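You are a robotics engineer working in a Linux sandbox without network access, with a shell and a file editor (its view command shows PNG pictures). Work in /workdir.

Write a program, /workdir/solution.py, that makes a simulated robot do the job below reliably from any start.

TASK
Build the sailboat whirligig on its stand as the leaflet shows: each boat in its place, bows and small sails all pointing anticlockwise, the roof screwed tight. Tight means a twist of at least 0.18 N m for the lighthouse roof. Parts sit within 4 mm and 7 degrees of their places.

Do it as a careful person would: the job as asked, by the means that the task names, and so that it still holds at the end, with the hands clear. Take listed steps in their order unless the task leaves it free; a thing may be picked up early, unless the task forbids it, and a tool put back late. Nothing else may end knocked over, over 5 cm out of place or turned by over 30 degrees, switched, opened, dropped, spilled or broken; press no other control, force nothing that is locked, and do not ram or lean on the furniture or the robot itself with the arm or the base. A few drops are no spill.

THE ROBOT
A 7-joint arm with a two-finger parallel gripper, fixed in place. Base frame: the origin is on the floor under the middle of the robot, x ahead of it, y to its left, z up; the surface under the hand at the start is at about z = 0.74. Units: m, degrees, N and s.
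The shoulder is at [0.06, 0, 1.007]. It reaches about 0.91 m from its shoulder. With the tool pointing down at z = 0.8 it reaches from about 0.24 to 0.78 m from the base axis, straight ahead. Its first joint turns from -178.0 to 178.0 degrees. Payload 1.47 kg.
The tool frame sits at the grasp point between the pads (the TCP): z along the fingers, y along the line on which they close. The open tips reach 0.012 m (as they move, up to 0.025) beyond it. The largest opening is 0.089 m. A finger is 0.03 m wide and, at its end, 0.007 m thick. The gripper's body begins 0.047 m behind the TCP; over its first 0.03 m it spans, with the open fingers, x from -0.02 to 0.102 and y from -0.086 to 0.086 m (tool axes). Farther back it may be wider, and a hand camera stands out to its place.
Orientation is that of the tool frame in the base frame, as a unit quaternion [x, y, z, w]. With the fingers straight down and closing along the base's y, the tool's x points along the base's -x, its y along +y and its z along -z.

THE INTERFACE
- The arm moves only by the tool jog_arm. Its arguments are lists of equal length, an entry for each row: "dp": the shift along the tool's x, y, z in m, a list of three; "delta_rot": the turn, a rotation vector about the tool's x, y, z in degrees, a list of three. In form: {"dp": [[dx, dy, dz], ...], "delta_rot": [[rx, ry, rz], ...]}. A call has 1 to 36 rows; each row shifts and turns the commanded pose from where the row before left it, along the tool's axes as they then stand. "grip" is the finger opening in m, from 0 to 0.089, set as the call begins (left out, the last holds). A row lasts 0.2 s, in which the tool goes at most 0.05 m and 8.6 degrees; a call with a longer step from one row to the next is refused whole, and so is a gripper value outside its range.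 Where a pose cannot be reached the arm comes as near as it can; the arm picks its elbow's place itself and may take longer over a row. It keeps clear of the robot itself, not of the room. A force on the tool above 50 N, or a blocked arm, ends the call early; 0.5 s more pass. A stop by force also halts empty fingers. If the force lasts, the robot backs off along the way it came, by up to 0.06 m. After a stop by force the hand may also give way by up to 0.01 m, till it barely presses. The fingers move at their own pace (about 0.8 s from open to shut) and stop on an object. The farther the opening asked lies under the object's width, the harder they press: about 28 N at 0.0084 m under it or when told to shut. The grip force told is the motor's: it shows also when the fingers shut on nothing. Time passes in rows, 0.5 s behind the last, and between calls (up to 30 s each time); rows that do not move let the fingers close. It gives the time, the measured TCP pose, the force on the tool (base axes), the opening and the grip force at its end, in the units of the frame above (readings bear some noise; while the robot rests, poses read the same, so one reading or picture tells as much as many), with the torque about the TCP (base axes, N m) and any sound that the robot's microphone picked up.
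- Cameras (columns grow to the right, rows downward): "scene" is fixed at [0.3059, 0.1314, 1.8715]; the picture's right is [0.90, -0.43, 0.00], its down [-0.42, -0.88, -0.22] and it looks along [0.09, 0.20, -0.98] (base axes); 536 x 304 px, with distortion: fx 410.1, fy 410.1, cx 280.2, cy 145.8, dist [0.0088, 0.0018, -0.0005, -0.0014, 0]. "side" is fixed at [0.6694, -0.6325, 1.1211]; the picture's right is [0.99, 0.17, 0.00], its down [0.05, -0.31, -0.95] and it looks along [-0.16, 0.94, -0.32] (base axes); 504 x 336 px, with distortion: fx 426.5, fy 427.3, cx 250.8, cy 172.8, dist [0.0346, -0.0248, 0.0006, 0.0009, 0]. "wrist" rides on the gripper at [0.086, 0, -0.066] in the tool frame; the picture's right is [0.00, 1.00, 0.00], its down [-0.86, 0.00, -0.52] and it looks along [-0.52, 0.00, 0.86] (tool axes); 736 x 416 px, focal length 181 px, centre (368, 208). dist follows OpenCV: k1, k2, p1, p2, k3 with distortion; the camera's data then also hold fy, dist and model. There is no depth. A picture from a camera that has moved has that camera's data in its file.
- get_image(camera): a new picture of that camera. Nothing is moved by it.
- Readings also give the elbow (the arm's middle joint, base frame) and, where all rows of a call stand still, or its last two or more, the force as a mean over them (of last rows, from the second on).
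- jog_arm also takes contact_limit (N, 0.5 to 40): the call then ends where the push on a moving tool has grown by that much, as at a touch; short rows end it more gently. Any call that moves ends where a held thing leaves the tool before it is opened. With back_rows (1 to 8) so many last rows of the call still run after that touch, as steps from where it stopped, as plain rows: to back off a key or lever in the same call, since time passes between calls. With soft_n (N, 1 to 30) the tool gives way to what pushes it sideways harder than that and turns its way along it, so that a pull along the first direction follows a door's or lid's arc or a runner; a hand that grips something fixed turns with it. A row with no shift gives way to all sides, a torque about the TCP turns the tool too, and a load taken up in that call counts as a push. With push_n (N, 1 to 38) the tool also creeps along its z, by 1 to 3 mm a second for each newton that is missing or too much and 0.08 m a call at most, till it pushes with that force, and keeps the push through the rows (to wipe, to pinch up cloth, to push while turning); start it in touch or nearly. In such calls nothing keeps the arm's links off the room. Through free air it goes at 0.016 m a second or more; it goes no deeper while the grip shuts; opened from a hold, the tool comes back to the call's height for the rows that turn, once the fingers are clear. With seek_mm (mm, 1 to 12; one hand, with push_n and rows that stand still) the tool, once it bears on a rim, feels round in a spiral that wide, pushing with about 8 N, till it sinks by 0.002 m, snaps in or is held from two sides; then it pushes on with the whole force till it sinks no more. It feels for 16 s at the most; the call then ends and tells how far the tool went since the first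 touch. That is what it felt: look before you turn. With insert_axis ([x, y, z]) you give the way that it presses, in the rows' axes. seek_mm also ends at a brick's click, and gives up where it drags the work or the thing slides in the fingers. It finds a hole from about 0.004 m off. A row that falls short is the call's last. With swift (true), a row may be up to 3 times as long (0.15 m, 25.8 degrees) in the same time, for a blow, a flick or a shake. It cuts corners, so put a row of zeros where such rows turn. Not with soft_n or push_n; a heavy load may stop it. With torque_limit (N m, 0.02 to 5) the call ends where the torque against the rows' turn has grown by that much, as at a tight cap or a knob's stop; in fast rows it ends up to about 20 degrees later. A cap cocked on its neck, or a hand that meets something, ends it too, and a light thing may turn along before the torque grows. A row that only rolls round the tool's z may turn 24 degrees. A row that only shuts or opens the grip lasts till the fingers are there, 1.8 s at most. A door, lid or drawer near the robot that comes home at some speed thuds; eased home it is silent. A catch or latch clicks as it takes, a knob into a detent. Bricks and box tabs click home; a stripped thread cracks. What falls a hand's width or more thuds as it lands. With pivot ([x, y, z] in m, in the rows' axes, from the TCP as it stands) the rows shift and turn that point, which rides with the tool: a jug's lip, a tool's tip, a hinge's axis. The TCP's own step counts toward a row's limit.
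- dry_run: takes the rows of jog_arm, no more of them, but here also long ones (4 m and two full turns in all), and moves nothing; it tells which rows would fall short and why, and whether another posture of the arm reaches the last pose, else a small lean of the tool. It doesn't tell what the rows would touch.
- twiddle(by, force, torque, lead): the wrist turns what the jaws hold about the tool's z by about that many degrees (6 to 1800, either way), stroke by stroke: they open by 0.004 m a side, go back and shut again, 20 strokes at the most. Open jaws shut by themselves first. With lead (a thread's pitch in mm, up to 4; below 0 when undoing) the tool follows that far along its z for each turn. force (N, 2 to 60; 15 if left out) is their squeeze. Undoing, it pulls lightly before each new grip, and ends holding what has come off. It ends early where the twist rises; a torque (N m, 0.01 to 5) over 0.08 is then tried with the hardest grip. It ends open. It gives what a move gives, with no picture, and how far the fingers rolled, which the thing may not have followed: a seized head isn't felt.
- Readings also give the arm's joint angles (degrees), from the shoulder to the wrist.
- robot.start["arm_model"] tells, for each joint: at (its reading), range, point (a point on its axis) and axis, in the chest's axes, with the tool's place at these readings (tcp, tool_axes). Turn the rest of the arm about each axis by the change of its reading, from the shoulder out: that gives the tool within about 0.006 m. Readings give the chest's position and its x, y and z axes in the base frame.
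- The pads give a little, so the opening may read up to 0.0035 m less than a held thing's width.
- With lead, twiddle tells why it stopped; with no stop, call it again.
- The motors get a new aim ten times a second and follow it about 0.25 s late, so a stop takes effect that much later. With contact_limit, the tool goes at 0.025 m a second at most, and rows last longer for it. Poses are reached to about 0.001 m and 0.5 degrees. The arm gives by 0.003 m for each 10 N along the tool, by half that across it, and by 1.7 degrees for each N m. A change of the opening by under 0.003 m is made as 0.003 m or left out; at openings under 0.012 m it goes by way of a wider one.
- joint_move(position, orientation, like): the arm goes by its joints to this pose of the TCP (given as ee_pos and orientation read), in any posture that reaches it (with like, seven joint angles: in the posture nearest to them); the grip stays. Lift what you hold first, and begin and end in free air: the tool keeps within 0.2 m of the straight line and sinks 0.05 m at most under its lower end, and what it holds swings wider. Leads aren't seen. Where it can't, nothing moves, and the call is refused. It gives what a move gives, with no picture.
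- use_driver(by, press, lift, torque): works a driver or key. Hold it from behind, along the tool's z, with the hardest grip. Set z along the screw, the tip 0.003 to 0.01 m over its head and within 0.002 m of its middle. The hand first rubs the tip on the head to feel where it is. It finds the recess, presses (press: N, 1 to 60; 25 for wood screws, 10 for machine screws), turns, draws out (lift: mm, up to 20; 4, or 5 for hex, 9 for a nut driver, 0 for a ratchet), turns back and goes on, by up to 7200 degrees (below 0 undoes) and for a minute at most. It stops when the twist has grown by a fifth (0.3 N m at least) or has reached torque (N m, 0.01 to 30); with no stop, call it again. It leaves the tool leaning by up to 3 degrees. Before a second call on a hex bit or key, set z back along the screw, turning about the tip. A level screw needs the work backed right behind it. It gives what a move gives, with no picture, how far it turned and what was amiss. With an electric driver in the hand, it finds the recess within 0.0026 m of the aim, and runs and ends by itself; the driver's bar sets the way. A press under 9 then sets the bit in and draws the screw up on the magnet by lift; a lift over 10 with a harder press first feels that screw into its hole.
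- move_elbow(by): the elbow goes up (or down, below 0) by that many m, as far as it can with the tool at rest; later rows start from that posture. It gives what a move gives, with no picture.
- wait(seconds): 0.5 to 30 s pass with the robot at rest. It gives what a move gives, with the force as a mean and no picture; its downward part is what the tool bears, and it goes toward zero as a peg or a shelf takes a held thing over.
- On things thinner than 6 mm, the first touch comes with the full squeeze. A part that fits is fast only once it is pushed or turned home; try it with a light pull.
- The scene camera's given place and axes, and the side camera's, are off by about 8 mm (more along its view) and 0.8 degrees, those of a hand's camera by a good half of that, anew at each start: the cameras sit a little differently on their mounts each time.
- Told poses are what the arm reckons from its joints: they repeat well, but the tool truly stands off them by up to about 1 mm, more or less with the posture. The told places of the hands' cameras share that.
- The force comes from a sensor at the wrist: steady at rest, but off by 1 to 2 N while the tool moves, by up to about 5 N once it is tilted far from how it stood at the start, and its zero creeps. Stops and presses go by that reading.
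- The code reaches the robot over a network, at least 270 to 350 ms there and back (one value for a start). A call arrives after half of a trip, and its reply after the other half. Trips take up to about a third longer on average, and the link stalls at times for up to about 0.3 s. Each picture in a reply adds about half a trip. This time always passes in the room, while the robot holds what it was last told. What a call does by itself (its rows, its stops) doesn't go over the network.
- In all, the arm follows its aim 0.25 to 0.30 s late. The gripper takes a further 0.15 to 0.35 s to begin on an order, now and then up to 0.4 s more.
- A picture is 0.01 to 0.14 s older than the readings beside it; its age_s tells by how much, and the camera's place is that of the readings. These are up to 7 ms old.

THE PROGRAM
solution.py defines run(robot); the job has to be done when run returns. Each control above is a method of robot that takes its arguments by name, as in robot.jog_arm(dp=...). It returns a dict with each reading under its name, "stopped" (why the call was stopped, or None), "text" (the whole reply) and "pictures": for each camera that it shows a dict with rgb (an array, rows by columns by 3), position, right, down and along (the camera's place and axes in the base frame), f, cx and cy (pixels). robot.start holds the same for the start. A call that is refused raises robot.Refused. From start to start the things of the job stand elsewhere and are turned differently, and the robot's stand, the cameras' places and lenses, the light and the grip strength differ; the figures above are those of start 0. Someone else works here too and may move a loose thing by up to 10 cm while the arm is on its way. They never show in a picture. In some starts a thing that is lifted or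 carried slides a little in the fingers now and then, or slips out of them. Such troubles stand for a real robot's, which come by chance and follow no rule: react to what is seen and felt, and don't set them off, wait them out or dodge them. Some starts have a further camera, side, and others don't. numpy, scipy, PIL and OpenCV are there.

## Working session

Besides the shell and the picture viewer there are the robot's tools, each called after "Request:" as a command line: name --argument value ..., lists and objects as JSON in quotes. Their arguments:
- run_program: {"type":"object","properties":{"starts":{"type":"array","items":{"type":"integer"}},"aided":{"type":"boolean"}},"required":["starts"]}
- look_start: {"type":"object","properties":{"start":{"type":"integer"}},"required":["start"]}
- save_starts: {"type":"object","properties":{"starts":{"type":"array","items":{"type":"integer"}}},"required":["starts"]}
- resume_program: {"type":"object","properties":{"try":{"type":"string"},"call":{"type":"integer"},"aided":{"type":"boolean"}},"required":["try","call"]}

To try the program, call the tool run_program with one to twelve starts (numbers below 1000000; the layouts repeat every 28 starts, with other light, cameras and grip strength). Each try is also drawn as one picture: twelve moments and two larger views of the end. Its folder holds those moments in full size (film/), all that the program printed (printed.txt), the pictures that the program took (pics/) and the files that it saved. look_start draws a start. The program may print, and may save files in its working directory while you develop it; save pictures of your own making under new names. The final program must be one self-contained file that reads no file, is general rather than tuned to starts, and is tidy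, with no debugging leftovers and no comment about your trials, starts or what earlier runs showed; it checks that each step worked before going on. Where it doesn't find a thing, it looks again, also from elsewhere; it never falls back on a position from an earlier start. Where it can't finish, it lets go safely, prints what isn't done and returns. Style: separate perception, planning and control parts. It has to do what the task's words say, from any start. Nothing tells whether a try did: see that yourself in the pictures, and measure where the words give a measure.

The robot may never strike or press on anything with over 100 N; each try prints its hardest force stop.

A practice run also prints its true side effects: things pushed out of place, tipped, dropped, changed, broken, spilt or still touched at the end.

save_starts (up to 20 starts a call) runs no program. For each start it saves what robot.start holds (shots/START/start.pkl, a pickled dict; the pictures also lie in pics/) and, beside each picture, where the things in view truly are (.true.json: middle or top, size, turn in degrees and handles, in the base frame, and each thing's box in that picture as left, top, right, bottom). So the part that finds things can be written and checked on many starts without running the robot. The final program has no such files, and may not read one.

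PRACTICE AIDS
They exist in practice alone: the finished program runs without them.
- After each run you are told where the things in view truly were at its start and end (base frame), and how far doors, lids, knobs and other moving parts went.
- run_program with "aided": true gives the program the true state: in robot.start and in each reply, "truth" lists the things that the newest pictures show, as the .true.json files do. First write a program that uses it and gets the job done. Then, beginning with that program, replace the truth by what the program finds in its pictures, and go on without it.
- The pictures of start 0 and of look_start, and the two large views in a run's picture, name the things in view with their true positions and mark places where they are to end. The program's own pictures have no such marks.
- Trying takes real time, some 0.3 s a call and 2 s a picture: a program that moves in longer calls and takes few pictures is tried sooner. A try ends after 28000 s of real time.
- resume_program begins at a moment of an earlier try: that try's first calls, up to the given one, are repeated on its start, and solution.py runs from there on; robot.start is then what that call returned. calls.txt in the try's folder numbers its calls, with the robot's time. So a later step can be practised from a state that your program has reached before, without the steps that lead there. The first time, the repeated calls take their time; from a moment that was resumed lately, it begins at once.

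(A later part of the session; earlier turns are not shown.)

```bash
cd /workdir && ls -la . src exp runs && cat pr.sh build.py && ./pr.sh 012 | grep -v ^travel | head -150
```

```text
.:
total 148
drwxr-xr-x  9 agent agent  4096 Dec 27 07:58 .
drwxr-xr-x 22 root  root   4096 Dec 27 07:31 ..
-rw-r--r--  1 agent agent   165 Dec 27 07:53 build.py
-rw-r--r--  1 agent agent   176 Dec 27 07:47 c9.npy
-rw-r--r--  1 agent agent   176 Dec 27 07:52 c9b.npy
-rw-r--r--  1 agent agent  3084 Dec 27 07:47 cal0.py
-rw-r--r--  1 agent agent  1701 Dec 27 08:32 dv.py
drwxr-xr-x  2 agent agent  4096 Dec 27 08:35 exp
-rw-r--r--  1 agent agent  1863 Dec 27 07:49 lay.py
-rw-r--r--  1 agent agent  1549 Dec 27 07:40 leaf.py
-rw-r--r--  1 agent agent  2704 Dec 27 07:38 lib0.py
-rw-r--r--  1 agent agent  5199 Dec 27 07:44 lib1.py
-rw-r--r--  1 agent agent   660 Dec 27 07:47 m1.py
-rw-r--r--  1 agent agent   610 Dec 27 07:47 m2.py
-rw-r--r--  1 agent agent   722 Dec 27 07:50 m3.py
-rw-r--r--  1 agent agent   775 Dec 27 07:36 mont.py
drwxr-xr-x  2 agent agent  4096 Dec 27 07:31 pics
-rwxr-xr-x  1 agent agent   281 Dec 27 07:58 pr.sh
-rw-r--r--  1 agent agent  1085 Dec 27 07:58 roofs.py
drwxr-xr-x 12 agent agent  4096 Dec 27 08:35 runs
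drwxr-xr-x 42 agent agent  4096 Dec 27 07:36 shots
-rw-r--r--  1 agent agent   480 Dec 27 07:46 show.py
-rw-r--r--  1 agent agent 34334 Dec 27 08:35 solution.py
drwxr-xr-x  2 agent agent  4096 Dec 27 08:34 src
drwxr-xr-x  3 agent agent  4096 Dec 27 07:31 start0
-rw-r--r--  1 agent agent  1793 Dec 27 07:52 t1.py
-rw-r--r--  1 agent agent  1086 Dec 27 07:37 tr.py
drwxr-xr-x  2 agent agent  4096 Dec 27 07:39 v

exp:
total 48
drwxr-xr-x 2 agent agent 4096 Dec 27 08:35 .
drwxr-xr-x 9 agent agent 4096 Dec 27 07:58 ..
-rw-r--r-- 1 agent agent 4252 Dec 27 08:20 common.py
-rw-r--r-- 1 agent agent 1622 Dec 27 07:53 e1.py
-rw-r--r-- 1 agent agent 2153 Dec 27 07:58 e2.py
-rw-r--r-- 1 agent agent  257 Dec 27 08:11 e3.py
-rw-r--r-- 1 agent agent 2908 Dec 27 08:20 e4.py
-rw-r--r-- 1 agent agent 1867 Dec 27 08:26 e5.py
-rw-r--r-- 1 agent agent 3209 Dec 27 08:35 e6.py
-rw-r--r-- 1 agent agent 5164 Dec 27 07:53 lib1x.py

runs:
total 48
drwxr-xr-x 12 agent agent 4096 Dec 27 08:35 .
drwxr-xr-x  9 agent agent 4096 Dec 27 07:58 ..
drwxr-xr-x  3 agent agent 4096 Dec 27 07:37 003_start9
drwxr-xr-x  4 agent agent 4096 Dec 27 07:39 004_start0
drwxr-xr-x  4 agent agent 4096 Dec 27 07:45 005_start9
drwxr-xr-x  4 agent agent 4096 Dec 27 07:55 006_start15
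drwxr-xr-x  4 agent agent 4096 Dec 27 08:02 007_start15
drwxr-xr-x  4 agent agent 4096 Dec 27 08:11 008_start15
drwxr-xr-x  3 agent agent 4096 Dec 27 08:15 009_start15
drwxr-xr-x  4 agent agent 4096 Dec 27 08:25 010_start15
drwxr-xr-x  4 agent agent 4096 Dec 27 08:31 011_start15
drwxr-xr-x  4 agent agent 4096 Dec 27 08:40 012_start15

src:
total 36
drwxr-xr-x 2 agent agent 4096 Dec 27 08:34 .
drwxr-xr-x 9 agent agent 4096 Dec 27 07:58 ..
-rw-r--r-- 1 agent agent 2916 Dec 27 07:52 00_head.py
-rw-r--r-- 1 agent agent 8730 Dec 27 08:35 10_models.py
-rw-r--r-- 1 agent agent 7211 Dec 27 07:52 20_fit.py
-rw-r--r-- 1 agent agent 2852 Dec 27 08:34 40_kin.py
#!/bin/bash
sed -e 's/mean force[^|]*|\?//; s/joints allow[^|]*|\?//; s/stopped in row \([0-9]*\): the force on the tool changed by as much as was asked; the commanded pose now lies on the row.s line, as far along as the tool got/STOP\1/g' runs/$1*/printed.txt | cut -c1-${2:-330}
import sys,glob
parts=sorted(glob.glob('/workdir/src/*.py'))
extra=sys.argv[1:]
open('/workdir/solution.py','w').write(''.join(open(f).read() for f in parts+extra))
go [0.4  0.2  1.05] err [-0.6 -0.8  0. ] [ 0.11  0.   -0.11] None t 501.9 F [-0.3, -1.0, -0.8] [0.16, -0.05, -0.01] w 0.0877 0.1 [-73, 39, 123, 118, -32, 86, 60] 
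jm [ 33.  -3.   0. 111.   0.  71.  53.] [0.45 0.25 1.02] err [-0.4 -0.1  0.1] [-0.15 -0.21  0.08] None t 505.4 F [-0.2, -0.4, -0.7] [0.06, -0.02, 0.01] w 0.0877 0.1 [31, -3, 2, 112, 0, 71, 53] 
[(array([0.5281, 0.3551, 0.7463]), np.float64(0.7887161134544358)), (array([0.5937, 0.3318, 0.7461]), np.float64(0.8236848230261063))]
go [0.5236 0.3664 0.8828] err [-0.6 -0.1 -0.7] [-0.09 -0.03 -0.15] None t 511.4 F [-0.2, -0.5, -0.7] [0.07, -0.07, 0.03] w 0.0449 0.1 [41, 22, 2, 105, -26, 46, 81] 
go [0.5236 0.3664 0.8828] err [-0.5 -0.  -0.2] [-0.09 -0.03 -0.15] None t 514.3 F [-0.2, -0.6, -0.6] [0.08, -0.08, 0.03] w 0.0261 28.2 [41, 22, 2, 105, -26, 46, 81] 
go [0.5236 0.3664 0.9428] err [-0.3  0.3 -0.2] [-0.09 -0.03 -0.15] None t 516.8 F [-0.2, -0.6, -1.1] [0.07, -0.07, 0.02] w 0.0257 27.9 [41, 18, 3, 101, -24, 54, 77] 
d [ 0.5778 -1.9016 -0.3562] [0.0935 0.8613 0.0354] 0.7410579254079952
go [0.5236 0.3664 1.0028] err [-0.4 -0.5 -0.8] [-0.08  0.06  0.04] None t 518.9 F [-0.1, -0.5, -1.5] [0.06, -0.07, 0.03] w 0.0257 27.9 [44, 15, 1, 96, -20, 62, 103] 
go [0.5236 0.3664 0.9428] err [-0.1 -0.  -0.3] [ 0.22 -0.09  0.02] None t 521.0 F [-0.5, -0.8, -1.0] [0.11, -0.11, 0.05] w 0.0257 27.4 [41, 18, 3, 102, -23, 54, 77] 
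d [ 0.0786 -0.1476 -0.1261] [ 0.0598  0.0789 -0.143 ] 0.7416371282173578
go [0.5236 0.3664 0.8828] err [ 0.3 -1.1 12.6] [ 0.22 -0.09  0.02] STOP7 t 524.6 F [-0.3, -0.7, -0.8] [0.1, -0.08, 0.04] w 0.0257 28.3 [41, 21, 3, 105, -25, 47, 80] STOP7
go [0.5239 0.3653 0.8954] err [-0.5  0.5  0. ] [0. 0. 0.] None t 526.8 F [-0.3, -0.7, -0.6] [0.1, -0.07, 0.03] w 0.0449 0.0 [41, 21, 3, 105, -26, 47, 80] 
go [0.5239 0.3653 1.02  ] err [ 0.   1.1 -0.7] [0. 0. 0.] None t 528.6 F [-0.4, -0.7, -0.9] [0.09, -0.08, 0.03] w 0.0445 0.1 [41, 15, 4, 93, -21, 64, 73] 
RACK
go [0.41  0.412 0.765] err [ 0.1  0.7 10.2] [-0.47 -0.03  0.19] STOP6 t 535.5 F [-0.4, -0.9, 0.6] [0.05, 0.01, 0.01] w 0.08 0.7 [42, 30, 8, 111, -7, 40, 74] STOP6
go [0.4101 0.4127 0.7752] err [1.8 1.9 8.8] [ 0.02  0.11 -0.11] None t 538.6 F [-1.3, -2.7, 13.5] [-0.19, 0.21, 0.02] w 0.0308 2.3 [42, 29, 8, 110, -6, 42, 74] 
go [0.3978 0.4197 0.784 ] err [12.8 -5.   0.7] [ 0.05 -0.36 -0.24] STOP4 t 540.1 F [-0.6, 0.6, 1.2] [0.09, 0.01, -0.02] w 0.0296 0.0 [42, 29, 8, 111, -7, 41, 75] STOP4
go [0.4106 0.4147 0.7847] err [ 0.  -0.7 -1.1] [-0.07  0.25 -0.11] None t 543.4 F [-0.2, -0.7, -0.6] [0.1, -0.04, 0.01] w 0.0803 0.2 [42, 29, 8, 111, -6, 41, 75] 
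go [0.4106 0.4147 1.0347] err [-1.1 -0.5 -1.6] [-0.09  0.13 -0.23] None t 545.6 F [0.0, -0.5, -0.8] [0.08, -0.01, 0.01] w 0.0803 0.0 [41, 13, 10, 90, -3, 78, 72] 
jm [-38.   2.   0. 100.   0.  77.   2.] [ 0.45 -0.3   1.05] err [ 0.9  0.3 -0.1] [-0.03  0.25  0.27] None t 549.0 F [0.1, -0.6, -0.7] [0.11, 0.01, 0.01] w 0.0803 0.0 [-32, 3, -6, 100, 0, 77, 2] 
go [ 0.6788 -0.5295  0.8302] err [-0.   0.3 -0. ] [-0.13  0.17  0.02] None t 554.2 F [-0.7, -0.8, -0.7] [0.05, -0.12, 0.08] w 0.0605 0.1 [-39, 58, -2, 69, 3, 13, -2] 
roof refit [0.3602 0.1641 0.    ] 0.7335757902873152
go [ 0.6987 -0.546   0.7696] err [-0.6 -0.3  0.4] [ 0.22 -0.23  0.05] None t 558.2 F [-0.7, -0.6, -0.5] [0.03, -0.13, 0.08] w 0.0605 0.1 [-40, 74, -1, 50, 4, 16, -2] 
go [ 0.6987 -0.546   0.7696] err [-0.9  0.4 -0.3] [ 0.25 -0.25 -0.05] None t 560.2 F [-0.8, -0.3, -0.7] [0.0, -0.14, 0.06] w 0.0402 27.5 [-40, 74, -1, 50, 4, 16, -2] 
go [ 0.6841 -0.5335  0.8326] err [-0.2 -0.6 -0.1] [ 0.25 -0.25 -0.05] None t 562.4 F [-0.5, -0.7, -0.9] [0.03, -0.1, 0.08] w 0.0402 27.8 [-40, 60, -1, 65, 4, 15, -2] 
held [-12.5777  -0.0405  27.4486] d [ 0.8517 -0.0405  0.    ] [0. 0. 0.] 0.72
go [ 0.5458 -0.4156  0.8293] err [-0.7  0.2  0. ] [-0.02  0.05  0.14] None t 564.9 F [-0.4, -0.9, -0.7] [0.08, -0.09, 0.08] w 0.0402 27.7 [-42, 30, 2, 122, 4, -12, -4] 
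go [ 0.5458 -0.4156  0.7663] err [ 0.7 -0.6  3. ] [-0.11 -0.07  0.22] STOP7 t 568.5 F [-0.5, -0.8, -0.4] [0.04, -0.13, 0.08] w 0.0402 28.0 [-42, 39, 3, 119, 4, -19, -4] STOP7
go [ 0.5465 -0.4162  0.7693] err [-1.4  0.3 -0.1] [0. 0. 0.] None t 570.8 F [-0.3, -0.9, -0.6] [0.07, -0.08, 0.07] w 0.0601 0.1 [-43, 39, 3, 120, 4, -19, -4] 
go [ 0.5465 -0.4162  1.02  ] err [-1.8 -1.  -0.5] [ 0.11  0.07 -0.22] None t 573.0 F [-0.4, -1.0, -1.0] [0.06, -0.11, 0.09] w 0.0601 0.1 [-39, 9, -2, 116, 2, 16, -2] 
roof refit [-2.0927 -0.1624  0.    ] 0.7618488331844253
go [ 0.5507 -0.4214  0.766 ] err [ 0.4 -0.8  0.4] [0.04 0.11 0.18] None t 580.3 F [0.0, -0.5, -0.6] [0.09, 0.0, 0.0] w 0.0601 0.1 [-38, 48, -3, 79, 3, 52, -2] 
go [ 0.5507 -0.4214  0.766 ] err [ 0.4 -0.8  0.5] [0.04 0.11 0.18] None t 582.4 F [0.1, -0.6, -0.7] [0.1, 0.01, 0.0] w 0.0402 28.4 [-38, 48, -3, 79, 3, 52, -2] 
go [ 0.5507 -0.4214  0.806 ] err [ 0.6 -0.9  0.3] [0.04 0.11 0.18] None t 584.5 F [-0.1, -0.4, -0.9] [0.06, -0.01, 0.0] w 0.0402 27.6 [-38, 45, -3, 79, 3, 57, -2] 
held [-1.0985  0.0825 26.6842] d [-0.2388  0.0825 -0.    ] [-0.  0. -0.] 0.63
jm [ -8.   1.   0. 109.   0.  70.   0.] [ 0.5344 -0.0701  1.0087] err [ 0.5  0.2 -0.2] [ 0.02  0.23 -0.08] None t 590.7 F [0.2, -0.6, -0.9] [0.1, 0.03, 0.01] w 0.0402 27.9 [-16, 1, 8, 109, 0, 70, 0] 
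go [ 0.5344 -0.0701  0.9587] err [-0.4 -0.1 -0.1] [-0.03 -0.34 -0.08] None t 592.4 F [0.0, -0.6, -0.9] [0.11, 0.0, 0.01] w 0.0402 27.6 [-16, 2, 8, 116, 0, 62, 0] 
go [ 0.5344 -0.0701  0.9587] err [ 0.1 -0.4  0.4] [ 0.03  0.34 -0.08] None t 593.6 F [0.1, -0.5, -0.8] [0.08, 0.02, 0.01] w 0.0402 28.3 [-16, 3, 8, 115, 0, 62, 0] 
go [ 0.5344 -0.0701  0.9387] err [-0.7  0.2  9.9] [ 0.03  0.46 -0.08] STOP4 t 595.2 F [-0.1, -0.2, -0.1] [0.05, 0.0, 0.02] w 0.0402 28.1 [-16, 3, 8, 116, 0, 61, 0] STOP4
tw [ 0.5331 -0.0699  0.9477] err [0. 0. 0.] [0. 0. 0.] None t 626.6 F [0.0, -0.6, -0.5] [0.1, -0.01, 0.01] w 0.0601 0.0 [-11, 3, 3, 117, 0, 60, 0] fingers rolled: 360.0|strokes: 4
go [ 0.5337 -0.0699  0.9477] err [-0.7  0.3  0.1] [-0.13 -0.22  0.04] None t 627.9 F [0.1, -0.5, -0.6] [0.09, 0.02, 0.01] w 0.0601 0.1 [-11, 3, 3, 117, 0, 60, 0] 
tw [ 0.5329 -0.0695  0.9468] err [0. 0. 0.] [0. 0. 0.] None t 658.7 F [-0.1, -0.5, -0.4] [0.08, -0.01, 0.01] w 0.0601 0.1 [-8, 3, 0, 117, 0, 60, 0] fingers rolled: 360.0|strokes: 4
go [ 0.5337 -0.0699  0.9468] err [-0.1 -0.7 -0.1] [ 0.11 -0.12 -0.08] None t 659.9 F [-0.2, -0.6, -0.5] [0.1, -0.03, 0.02] w 0.0601 0.1 [-8, 3, 0, 117, 0, 60, 0] 
tw [ 0.5328 -0.0698  0.9461] err [0. 0. 0.] [0. 0. 0.] None t 691.4 F [-0.2, -0.6, -0.5] [0.1, -0.04, 0.01] w 0.0601 0.1 [-6, 3, -2, 117, 1, 60, 0] fingers rolled: 360.0|strokes: 4
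go [ 0.5337 -0.0699  0.9461] err [0.2 0.1 0. ] [ 0.2  -0.36  0.15] None t 692.6 F [-0.3, -0.6, -0.6] [0.1, -0.05, 0.0] w 0.0601 0.0 [-6, 3, -2, 117, 0, 60, 0] 
tw [ 0.5331 -0.0699  0.9453] err [0. 0. 0.] [0. 0. 0.] None t 723.8 F [-0.3, -0.6, -0.8] [0.1, -0.04, 0.0] w 0.0601 0.0 [-6, 3, -3, 117, 1, 60, 0] fingers rolled: 360.0|strokes: 4
go [ 0.5337 -0.0699  0.9453] err [-0.6  0.   0.1] [ 0.34 -0.03  0.04] None t 725.0 F [-0.2, -0.7, -0.9] [0.12, -0.02, 0.0] w 0.0601 0.1 [-6, 3, -3, 117, 1, 60, 0] 
tw [ 0.5333 -0.0697  0.9457] err [0. 0. 0.] [0. 0. 0.] the twist at the wrist rose to the torque asked for t 742.7 F [-0.3, -0.6, -0.9] [0.09, -0.04, 0.0] w 0.0597 0.0 [-6, 3, -3, 117, 0, 60, -10] fingers rolled: 41.0|strokes: 2|stopped: the twist at the wrist rose to the torque asked for
go [ 0.5337 -0.0699  0.9457] err [-0.7 -0.1  0.1] [-0.12 -0.11 -0.19] None t 744.1 F [-0.2, -0.8, -0.7] [0.13, -0.03, 0.0] w 0.0597 0.2 [-5, 3, -3, 117, 0, 60, 0] 
go [ 0.5337 -0.0699  1.0157] err [ 0.  -0.4 -0.2] [-0.12 -0.11 -0.19] None t 745.9 F [0.0, -1.2, -1.3] [0.17, 0.0, 0.01] w 0.0597 0.1 [-5, 0, -3, 109, 0, 71, 0] 
TURN
go [ 0.4264 -0.1232  0.82  ] err [-0.7  0.4  0.4] [ 0.1  -0.05 -0.16] None t 754.3 F [-0.4, -1.1, -0.9] [0.16, -0.04, 0.01] w 0.0 20.6 [1, -1, -20, 145, 0, 36, -150] 
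go [ 0.4294 -0.1287  0.82  ] err [-1.2  1.8  0.3] [ 0.19  0.17 -0.03] None t 755.7 F [-3.1, 2.5, 0.6] [0.14, 0.01, -0.02] w 0.0 20.2 [1, 0, -20, 144, 0, 36, -154] 
go [ 0.4326 -0.134   0.82  ] err [-4.1  5.6 -0.8] [ 0.02  0.36 -1.79] STOP2 t 757.1 F [0.0, -1.0, -0.9] [0.14, 0.01, 0.01] w 0.0 20.4 [1, 0, -20, 144, 0, 36, -155] STOP2
go [ 0.4361 -0.1392  0.82  ] err [-6.3  8.  -1.5] [ 0.27  0.76 -2.33] STOP2 t 758.5 F [-0.2, -0.9, -0.9] [0.14, -0.03, 0.0] w 0.0 20.5 [0, 1, -20, 143, 0, 37, -159] STOP2
go [ 0.4398 -0.1442  0.82  ] err [-7.2 10.2 -1.2] [ 0.07  0.58 -3.15] STOP1 t 760.0 F [-0.3, -0.7, -0.7] [0.11, -0.05, 0.0] w 0.0 20.0 [0, 1, -20, 143, 1, 36, -161] STOP1
go [ 0.4326 -0.134   1.0188] err [-1.1  0.2  0.6] [-0.19 -0.18 -0.58] None t 762.3 F [-0.5, -0.9, -0.8] [0.14, -0.05, 0.0] w 0.0 20.4 [0, -17, -18, 124, -5, 72, -155] 
```

```bash
cd /workdir && cat src/00_head.py src/10_models.py
```

```text
"""Builds the sailboat whirligig.

The file has five parts: geometry, models of the kit and of the hand, perception,
planning, control, and at the end the job itself. Lengths are in metres, angles in
degrees, and poses are 4 x 4 matrices in the robot's base frame unless noted.
"""
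from dataclasses import dataclass, field
from functools import lru_cache
from itertools import product

import cv2
import numpy as np
from scipy.spatial import ConvexHull
from scipy.spatial.transform import Rotation

MM = 0.001
TABLE_Z = 0.74
SHOULDER = np.array([0.06, 0.0, 1.007])
UP = np.array([0.0, 0.0, 1.0])


class Trouble(Exception):
    """A step did not work; the message says what was seen or felt."""


# ======================================================================================
# Geometry
# ======================================================================================

def make_pose(rotation, position):
    pose = np.eye(4)
    pose[:3, :3], pose[:3, 3] = rotation, position
    return pose


def shift(x=0.0, y=0.0, z=0.0):
    return make_pose(np.eye(3), (x, y, z))


def turn(axis, degrees):
    i, j = {"x": (1, 2), "y": (2, 0), "z": (0, 1)}[axis]
    cos, sin = np.cos(np.radians(degrees)), np.sin(np.radians(degrees))
    pose = np.eye(4)
    pose[i, i], pose[i, j], pose[j, i], pose[j, j] = cos, -sin, sin, cos
    return pose


def twist(vector):
    """The pose for a rotation vector (radians) followed by a shift."""
    return make_pose(Rotation.from_rotvec(vector[:3]).as_matrix(), vector[3:])


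def inverse(pose):
    return make_pose(pose[:3, :3].T, -pose[:3, :3].T @ pose[:3, 3])


def apply(pose, points):
    return np.asarray(points) @ pose[:3, :3].T + pose[:3, 3]


def unit(vectors):
    return vectors / np.maximum(np.linalg.norm(vectors, axis=-1, keepdims=True), 1e-12)


def wrap(degrees):
    return (degrees + 180.0) % 360.0 - 180.0


def heading(pose):
    return np.degrees(np.arctan2(pose[1, 0], pose[0, 0]))


def tilt_of(pose):
    return np.degrees(np.arccos(np.clip(pose[2, 2], -1.0, 1.0)))


def rotation_between(first, second):
    """The rotation vector (degrees, axes of first) that leads from first to second."""
    return Rotation.from_matrix(first[:3, :3].T @ second[:3, :3]).as_rotvec(degrees=True)


def gap(first, second):
    """Distance between the origins of two poses, seen from above."""
    return np.linalg.norm(first[:2, 3] - second[:2, 3])


def bearing(point):
    return np.degrees(np.arctan2(point[1] - SHOULDER[1], point[0] - SHOULDER[0]))


def radius(point):
    return np.hypot(point[0] - SHOULDER[0], point[1] - SHOULDER[1])


def polar(direction, distance, z):
    """A pose at a bearing and distance from the shoulder, its x axis pointing outward."""
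    return shift(*SHOULDER[:2], z) @ turn("z", direction) @ shift(distance)


def upright(x, y, z, yaw=0.0):
    return shift(x, y, z) @ turn("z", yaw)


FINGERS_DOWN = turn("x", 180)


# ======================================================================================
# Models of the kit and of the hand (dimensions in millimetres)
# ======================================================================================

class Shape:
    """A rigid thing: the edges a camera sees, convex solids, and points on its surface."""

    def __init__(self):
        self.points = np.zeros((0, 3))
        self.tangents = np.zeros((0, 3))
        self.weights = np.zeros(0)
        self.cones = []
        self.solids = []
        self.skin = np.zeros((0, 3))

    def _add(self, points, tangents, weight):
        self.points = np.vstack([self.points, points * MM])
        self.tangents = np.vstack([self.tangents, tangents])
        self.weights = np.append(self.weights, np.full(len(points), weight))

    def line(self, corners, weight=1.0, spacing=3.0):
        corners = np.array(corners, float)
        for start, end in zip(corners, corners[1:]):
            count = max(1, round(np.linalg.norm(end - start) / spacing))
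            along = (np.arange(count)[:, None] + 1.0) / (count + 1)
            self._add(start + along * (end - start), np.tile(unit(end - start), (count, 1)), weight)
        return self

    def loop(self, outline, z, weight=1.0, spacing=3.0):
        return self.line([(x, y, z) for x, y in outline + outline[:1]], weight, spacing)

    def ring(self, r, z, x=0.0, weight=1.0):
        angle = np.linspace(0, 2 * np.pi, int(np.clip(2 * r, 16, 80)), endpoint=False)
        cos, sin, zero = np.cos(angle), np.sin(angle), 0 * angle
        self._add(np.c_[x + r * cos, r * sin, z + zero], np.c_[-sin, cos, zero], weight)
        return self

    def solid(self, corners):
        corners = np.array(corners, float) * MM
        planes = np.unique(ConvexHull(corners).equations.round(7), axis=0)
        self.solids.append(planes)
        low, high = corners.min(0), corners.max(0)
        counts = np.ceil((high - low) / (4 * MM)).astype(int) + 1
        grid = np.stack(np.meshgrid(*map(np.linspace, low, high, counts)), -1).reshape(-1, 3)
        depth = (grid @ planes[:, :3].T + planes[:, 3]).max(1)
        self.skin = np.vstack([self.skin, corners, grid[(depth < 0.3 * MM) & (depth > -3 * MM)]])
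        return self

    def prism(self, outline, bottom, top):
        return self.solid([(x, y, z) for x, y in outline for z in (bottom, top)])

    def cone(self, r0, z0, r1, z1, x=0.0, weight=1.0):
        """A truncated cone; its outline in a picture depends on where the camera is."""
        self.cones.append((np.array([r0, z0, r1, z1, x]) * MM, weight))
        angle = np.linspace(0, 2 * np.pi, 24 if r0 > 6 else 8, endpoint=False)
        return self.solid([(x + r * np.cos(a), r * np.sin(a), z)
                           for r, z in ((r0, z0), (r1, z1)) for a in angle])

    def edges_from(self, eye):
        """Edge points, their directions and weights, for a camera at eye (own frame)."""
        found = [(self.points, self.tangents, self.weights)]
        for (r0, z0, r1, z1, x), weight in self.cones:
            away = np.hypot(eye[0] - x, eye[1])
            cosine = (r0 + (r1 - r0) * (eye[2] - z0) / (z1 - z0)) / max(away, 1e-6)
            if abs(cosine) > 0.97 or weight == 0:
                continue
            count = int(np.clip((z1 - z0) / (3 * MM), 2, 24))
            along = (np.arange(count)[:, None] + 0.5) / count
            for side in (-1, 1):
                angle = np.arctan2(eye[1], eye[0] - x) + side * np.arccos(cosine)
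                out = np.array([np.cos(angle), np.sin(angle), 0.0])
                low, high = r0 * out + (x, 0, z0), r1 * out + (x, 0, z1)
                found.append((low + along * (high - low), np.tile(unit(high - low), (count, 1)),
                              np.full(count, weight)))
        return [np.concatenate(column) for column in zip(*found)]

    def hides(self, points, eye, margin):
        """Which points (own frame) lie behind this shape, grown by margin, seen from eye."""
        hidden = np.zeros(len(points), bool)
        for planes in self.solids:
            outside = points @ planes[:, :3].T + planes[:, 3] - margin
            rate = (eye - points) @ planes[:, :3].T
            crossing = -outside / np.where(np.abs(rate) < 1e-12, 1e-12, rate)
            enter = np.where(rate < 0, crossing, 0.0).max(1)
            leave = np.where(rate >= 0, crossing, 1.0).min(1)
            hidden |= np.maximum(enter, 0.0) < np.minimum(leave, 1.0)
        return hidden


def rectangle(x0, x1, half_width):
    return [(x0, -half_width), (x1, -half_width), (x1, half_width), (x0, half_width)]


def circle(r):
    return [(r * np.cos(a), r * np.sin(a)) for a in np.linspace(0, 2 * np.pi, 32, endpoint=False)]


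HULL_OUTLINE = [(-45, -12.5), (-21, -18), (15, -18), (44, -12), (67.5, 0),
                (44, 12), (15, 18), (-21, 18), (-45, 12.5)]
SAIL_PANELS = [([(-11.7, 0), (11.7, 0), (11.7, 14), (-11.7, 14)], 2.5),    # tab
               ([(-16, 14), (16, 14), (16, 22), (-16, 22)], 2.5),          # shoulder
               ([(-3.5, 22), (3.5, 22), (3.5, 128), (-3.5, 128)], 2.5),    # mast
               ([(-60, 24), (-3.5, 22), (-3.5, 114.5)], 2.0),              # mainsail
               ([(3.5, 22), (36, 24), (3.5, 92.5)], 2.0),                  # small sail
               ([(-3.5, 116), (-3.5, 127), (-22.5, 121.5)], 1.5)]          # flag


def drilled_cone(foot, top, height):
    shape = Shape().cone(foot, 0, top, height).ring(top, height).ring(4.5, height, weight=2)
    return shape.ring(foot, 0, weight=0.3)


def roof_shape():
    shape = Shape().cone(20, 0, 20, 10).cone(20, 10, 3, 28).cone(5, 32, 2.5, 39)
    return shape.ring(20, 10).ring(20, 0, weight=0.3).ring(2.5, 39).ring(5, 32, weight=0.5)


def stand_shape():
    shape = Shape().cone(65, 0, 65, 12, weight=0.3).cone(20, 12, 20, 40, weight=0.3)
    shape.cone(4, 40, 4, 186).ring(3, 188, weight=2)
    return shape.ring(65, 12, weight=0.5).ring(20, 40)


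def arm_shape(notch_on_top):
    shape = Shape()
    for end in (-1, 1):
        shape.prism(rectangle(14.5 * end, 140 * end, 14), 0, 18)
        shape.line([(14.5 * end, -14, 18), (140 * end, -14, 18), (140 * end, 14, 18),
                    (14.5 * end, 14, 18)], spacing=4)
        shape.cone(4, 18, 4, 33, x=122 * end).ring(4, 33, x=122 * end)
        if notch_on_top:
            shape.line([(14.5 * end, -14, 18), (14.5 * end, 14, 18)], weight=0.5)
        shape.line([(-14.5, 14 * end, 9 if notch_on_top else 18),
                    (14.5, 14 * end, 9 if notch_on_top else 18)])
    bottom, top = (0, 9) if notch_on_top else (9, 18)
    return shape.prism(rectangle(-14.5, 14.5, 14), bottom, top).ring(4.5, top, weight=2)


def hull_shape():
    shape = Shape().prism(HULL_OUTLINE, 0, 24).loop(HULL_OUTLINE, 24, weight=0.6)
    return shape.ring(5, 24, weight=2).loop(rectangle(13.8, 38.2, 3.2), 24, weight=2, spacing=2)


def sail_shape():
    shape = Shape()
    for outline, half_thickness in SAIL_PANELS:
        shape.solid([(x, y, z) for x, z in outline for y in (-half_thickness, half_thickness)])
        for y in (-half_thickness, half_thickness):
            shape.line([(x, y, z) for x, z in outline + outline[:1]], spacing=4)
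        for x, z in outline:
            shape.line([(x, -half_thickness, z), (x, half_thickness, z)], spacing=1.2)
    return shape


def fingertip(opening):
    """How far the tips reach beyond the TCP: the fingers ride on a linkage."""
    return -0.0299 + np.sqrt(0.055 ** 2 - (opening / 2 - 0.009) ** 2)


def hand_boxes(opening):
    """The hand as boxes (low and high corner, tool frame); the first two are the tips."""
    half, tip = opening / 2 / MM, fingertip(opening) / MM
    boxes = []
    for x, thick, z0, z1 in ((15, 7, tip - 17, tip), (16, 11, tip - 38, tip - 17),
                             (16, 19, tip - 52, tip - 38), (16, 36, tip - 70, tip - 52)):
        boxes += [((-x, half, z0), (x, half + thick, z1)), ((-x, -half - thick, z0), (x, -half, z1))]
    knuckle = min(half + 56, 87)
    boxes += [((-12, -knuckle, -100), (12, knuckle, tip - 62)),
              ((-28, -54, -75), (28, 54, -47)),
              ((-39, -54, -175), (39, 54, -75)),
              ((-63, -22, -120), (-30, 22, -78)),
              ((70, -18, -100), (108, 18, -58)),
              ((30, -8, -130), (80, 8, -85)),
              ((-50, -50, -290), (50, 50, -175))]
    return np.array(boxes) * MM


@lru_cache(maxsize=None)
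def hand_shape(opening_mm):
    """The fingers and the palm, which hide things from the hand camera."""
    shape = Shape()
    for low, high in hand_boxes(opening_mm * MM)[:10]:
        shape.solids.append(np.vstack([np.c_[np.eye(3), -high], np.c_[-np.eye(3), low]]))
    return shape
```

```bash
cd /workdir && cat src/20_fit.py src/40_kin.py
```

```text
# ======================================================================================
# Perception
# ======================================================================================

CAMERA_MOUNT = shift(0.0865, 0, -0.067) @ turn("y", -31.16) @ turn("z", 90)
ON_TABLE = (0, 0, 5.0, 8.0, 8.0, 0)


@dataclass(eq=False)
class Body:
    """A shape with a pose; while it is held, the pose is given in the tool frame.

    play is how far a fit may turn it (degrees) and shift it (mm) about and along the
    x, y and z axes of the frame pivot, which is given in the body's own frame.
    """
    shape: Shape
    pose: np.ndarray
    play: tuple = ON_TABLE
    held: bool = False
    pivot: np.ndarray = field(default_factory=lambda: np.eye(4))

    def pose_in(self, view):
        return view.tool @ self.pose if self.held else self.pose


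class HandCamera:
    """Holds the estimate of how the camera truly sits, relative to its told pose."""

    def __init__(self):
        self.error = np.zeros(6)


class View:
    """One picture of the hand camera."""

    def __init__(self, picture, camera, opening):
        axes = np.column_stack([picture["right"], picture["down"], picture["along"]])
        self.told = make_pose(Rotation.from_matrix(axes).as_matrix(), picture["position"])
        self.tool = self.told @ inverse(CAMERA_MOUNT)
        self.camera, self.hand = camera, hand_shape(round(opening / MM))
        self.focal = picture["f"]
        self.centre = np.array([picture["cx"], picture["cy"]]) - 0.5
        self.image = cv2.GaussianBlur(np.asarray(picture["rgb"], np.float32), (0, 0), 0.6)
        self.size = np.array(self.image.shape[1::-1])

    @property
    def pose(self):
        return self.told @ twist(self.camera.error)

    def project(self, points):
        local = apply(inverse(self.pose), points)
        return self.centre + self.focal * local[..., :2] / np.maximum(local[..., 2:], 1e-3)

    def sees(self, points, others=()):
        """Which points are in the picture and hidden neither by the hand nor by others."""
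        pixels, eye = self.project(points), self.pose[:3, 3]
        seen = ((pixels > 4) & (pixels < self.size - 5)).all(-1)
        for shape, pose in [(self.hand, self.tool)] + [(b.shape, b.pose_in(self)) for b in others]:
            back = inverse(pose)
            seen[seen] = ~shape.hides(apply(back, points[seen]), apply(back, eye), 1.2 * MM)
        return seen

    def edges_of(self, body, others=()):
        """The visible edge points of a body: places, pixels, pixel normals and weights."""
        pose = body.pose_in(self)
        eye = apply(inverse(pose), self.pose[:3, 3])
        points, tangents, weights = body.shape.edges_from(eye)
        seen = ~body.shape.hides(points, eye, -0.25 * MM)
        points, tangents = apply(pose, points), tangents @ pose[:3, :3].T
        seen[seen] = self.sees(points[seen], [b for b in others if b is not body])
        points, pixels = points[seen], self.project(points[seen])
        along = unit(self.project(points + 0.5 * MM * tangents[seen]) - pixels)
        return points, pixels, along[:, ::-1] * (1, -1), weights[seen]

    def sample(self, pixels, image=None):
        pixels = np.asarray(pixels, np.float32)
        return cv2.remap(self.image if image is None else image, pixels[..., 0], pixels[..., 1],
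                         cv2.INTER_LINEAR, borderMode=cv2.BORDER_REPLICATE)

    def find_edges(self, pixels, normals, reach):
        """For each pixel, the offset along its normal to the likeliest edge, and its contrast."""
        steps = np.arange(-reach - 2.0, reach + 2.01, 0.5)
        profile = self.sample(pixels[:, None] + steps[:, None] * normals[:, None])
        slope = np.linalg.norm(profile[:, 2:] - profile[:, :-2], axis=2)
        before, middle, after = slope[:, :-2], slope[:, 1:-1], slope[:, 2:]
        merit = np.sqrt(middle) * np.exp(-0.5 * (steps[2:-2] / (0.6 * reach)) ** 2)
        merit *= (middle >= before) & (middle > after)
        pick = np.arange(len(pixels)), merit.argmax(1)
        bend = np.minimum(before[pick] - 2 * middle[pick] + after[pick], -1e-6)
        offset = steps[2:-2][pick[1]] + np.clip(0.25 * (before[pick] - after[pick]) / bend, -0.5, 0.5)
        return offset, middle[pick] * (merit[pick] > 0)


def contrast_weight(contrast):
    return np.clip((contrast - 2.0) / 10.0, 0.0, 1.0)


def play_of(body):
    return np.r_[np.radians(body.play[:3]), np.array(body.play[3:]) * MM]


def fit(bodies, views, others=(), reaches=(4, 3, 2, 1.5, 1.5), calibrate=False):
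    """Moves the bodies (and the camera's mount) until their edges lie on those in the views."""
    camera, everything = views[0].camera, list(bodies) + list(others)
    mount_play = np.r_[np.radians([0.8] * 3), [6 * MM] * 3] * calibrate
    play = np.concatenate([play_of(body) for body in bodies] + [mount_play])
    free, moved = play > 0, np.r_[np.zeros(6 * len(bodies)), camera.error]
    for reach in reaches:
        rows, offsets, weights = [np.zeros((0, len(play)))], [np.zeros(0)], [np.zeros(0)]
        for view, (index, body) in product(views, enumerate(bodies)):
            points, pixels, normals, weight = view.edges_of(body, everything)
            if len(points) < 5:
                continue
            offset, contrast = view.find_edges(pixels, normals, reach)
            local = apply(inverse(view.pose), points)
            pull = np.c_[normals, -(normals * local[:, :2]).sum(1) / local[:, 2]] * view.focal / local[:, 2:]
            frame = body.pose_in(view) @ body.pivot
            pull_own = pull @ view.pose[:3, :3].T @ frame[:3, :3]
            row = np.zeros((len(points), len(play)))
            row[:, 6 * index:6 * index + 6] = np.c_[np.cross(apply(inverse(frame), points), pull_own), pull_own]
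            row[:, -6:] = -np.c_[np.cross(local, pull), pull]
            rows.append(row)
            offsets.append(offset)
            weights.append(weight * contrast_weight(contrast))
        rows, offsets, weights = np.vstack(rows)[:, free], np.concatenate(offsets), np.concatenate(weights)
        step, stiffness = np.zeros(len(play)), 1 / play[free] ** 2
        for scale in (0.6, 0.4, 0.3, 0.3):
            trust = weights / (1 + ((offsets - rows @ step[free]) / (scale * reach)) ** 2) ** 2
            step[free] = np.linalg.solve(rows.T * trust @ rows + np.diag(stiffness),
                                         rows.T @ (trust * offsets) - stiffness * moved[free])
        moved += step
        camera.error = moved[-6:].copy()
        for index, body in enumerate(bodies):
            body.pose = body.pose @ body.pivot @ twist(step[6 * index:6 * index + 6]) @ inverse(body.pivot)


def support(body, views, others=()):
    """The share of a body's visible edges that the views bear out (0 if too few are visible)."""
    agreed = total = 0.0
    for view in views:
        points, pixels, normals, weight = view.edges_of(body, others)
        if len(points) >= 5:
            offset, contrast = view.find_edges(pixels, normals, 1.5)
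            agreed += (weight * contrast_weight(contrast) * np.exp(-0.5 * (offset / 0.8) ** 2)).sum()
            total += weight.sum()
    return agreed / max(total, 15.0)


# ======================================================================================
# Planning
# ======================================================================================

class Kinematics:
    """The arm's joints, from the model that the robot gives at the start."""

    LOW = np.array([-170, -110, -60, 26, -110, -90, -162])
    HIGH = np.array([170, 110, 60, 172, 110, 170, 162])
    EASE = np.array([1, 1, 0.15, 1, 1, 1, 1])

    def __init__(self, start):
        model = start["arm_model"]
        chest = make_pose(np.array(start["chest axes"]).T, start["chest position"])
        self.zero = np.array(model["at"])
        self.points = apply(chest, model["point"])
        self.axes = unit(np.array(model["axis"]) @ chest[:3, :3].T)
        tool_axes = Rotation.from_matrix(np.array(model["tool_axes"]).T).as_matrix()
        self.tool = chest @ make_pose(tool_axes, model["tcp"])

    def forward(self, angles):
        """The tool's pose, and a point and the direction of each joint's axis."""
        turns = Rotation.from_rotvec(self.axes * np.radians(angles - self.zero)[:, None]).as_matrix()
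        moved, points, axes = np.eye(4), [], []
        for point, axis, rotation in zip(self.points, self.axes, turns):
            points.append(apply(moved, point))
            axes.append(moved[:3, :3] @ axis)
            moved = moved @ make_pose(rotation, point - rotation @ point)
        return moved @ self.tool, np.array(points), np.array(axes)

    def solve(self, pose):
        """Joint angles with the elbow up that reach the pose well within the limits, or None."""
        direction = bearing(pose[:3, 3])
        angles = np.array([direction, 20, 0, 100, 0, 50, wrap(direction - untilted_heading(pose))])
        last = np.inf
        for count in range(40):
            tool, points, axes = self.forward(angles)
            miss = np.r_[pose[:3, 3] - tool[:3, 3],
                         0.25 * Rotation.from_matrix(pose[:3, :3] @ tool[:3, :3].T).as_rotvec()]
            size = np.linalg.norm(miss)
            if size < 0.5 * MM:
                return angles
            if count > 6 and size > 0.93 * last:
                break
            last = size
            rates = np.vstack([np.cross(axes, tool[:3, 3] - points).T, 0.25 * axes.T]) * self.EASE
            step = self.EASE * np.degrees(rates.T @ np.linalg.solve(rates @ rates.T + 1e-4 * np.eye(6), miss))
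            angles = np.clip(angles + step * min(1, 25 / np.abs(step).max()), self.LOW, self.HIGH)
        return None


def lean_of(tool):
    """The rotation vector (radians, base axes) that takes a plumb tool to this one's slant."""
    axis = np.cross(-UP, tool[:3, 2])
    return unit(axis) * np.arctan2(np.linalg.norm(axis), -tool[2, 2])


def untilted_heading(tool):
    return heading(twist(np.r_[-lean_of(tool), 0, 0, 0]) @ tool)
```

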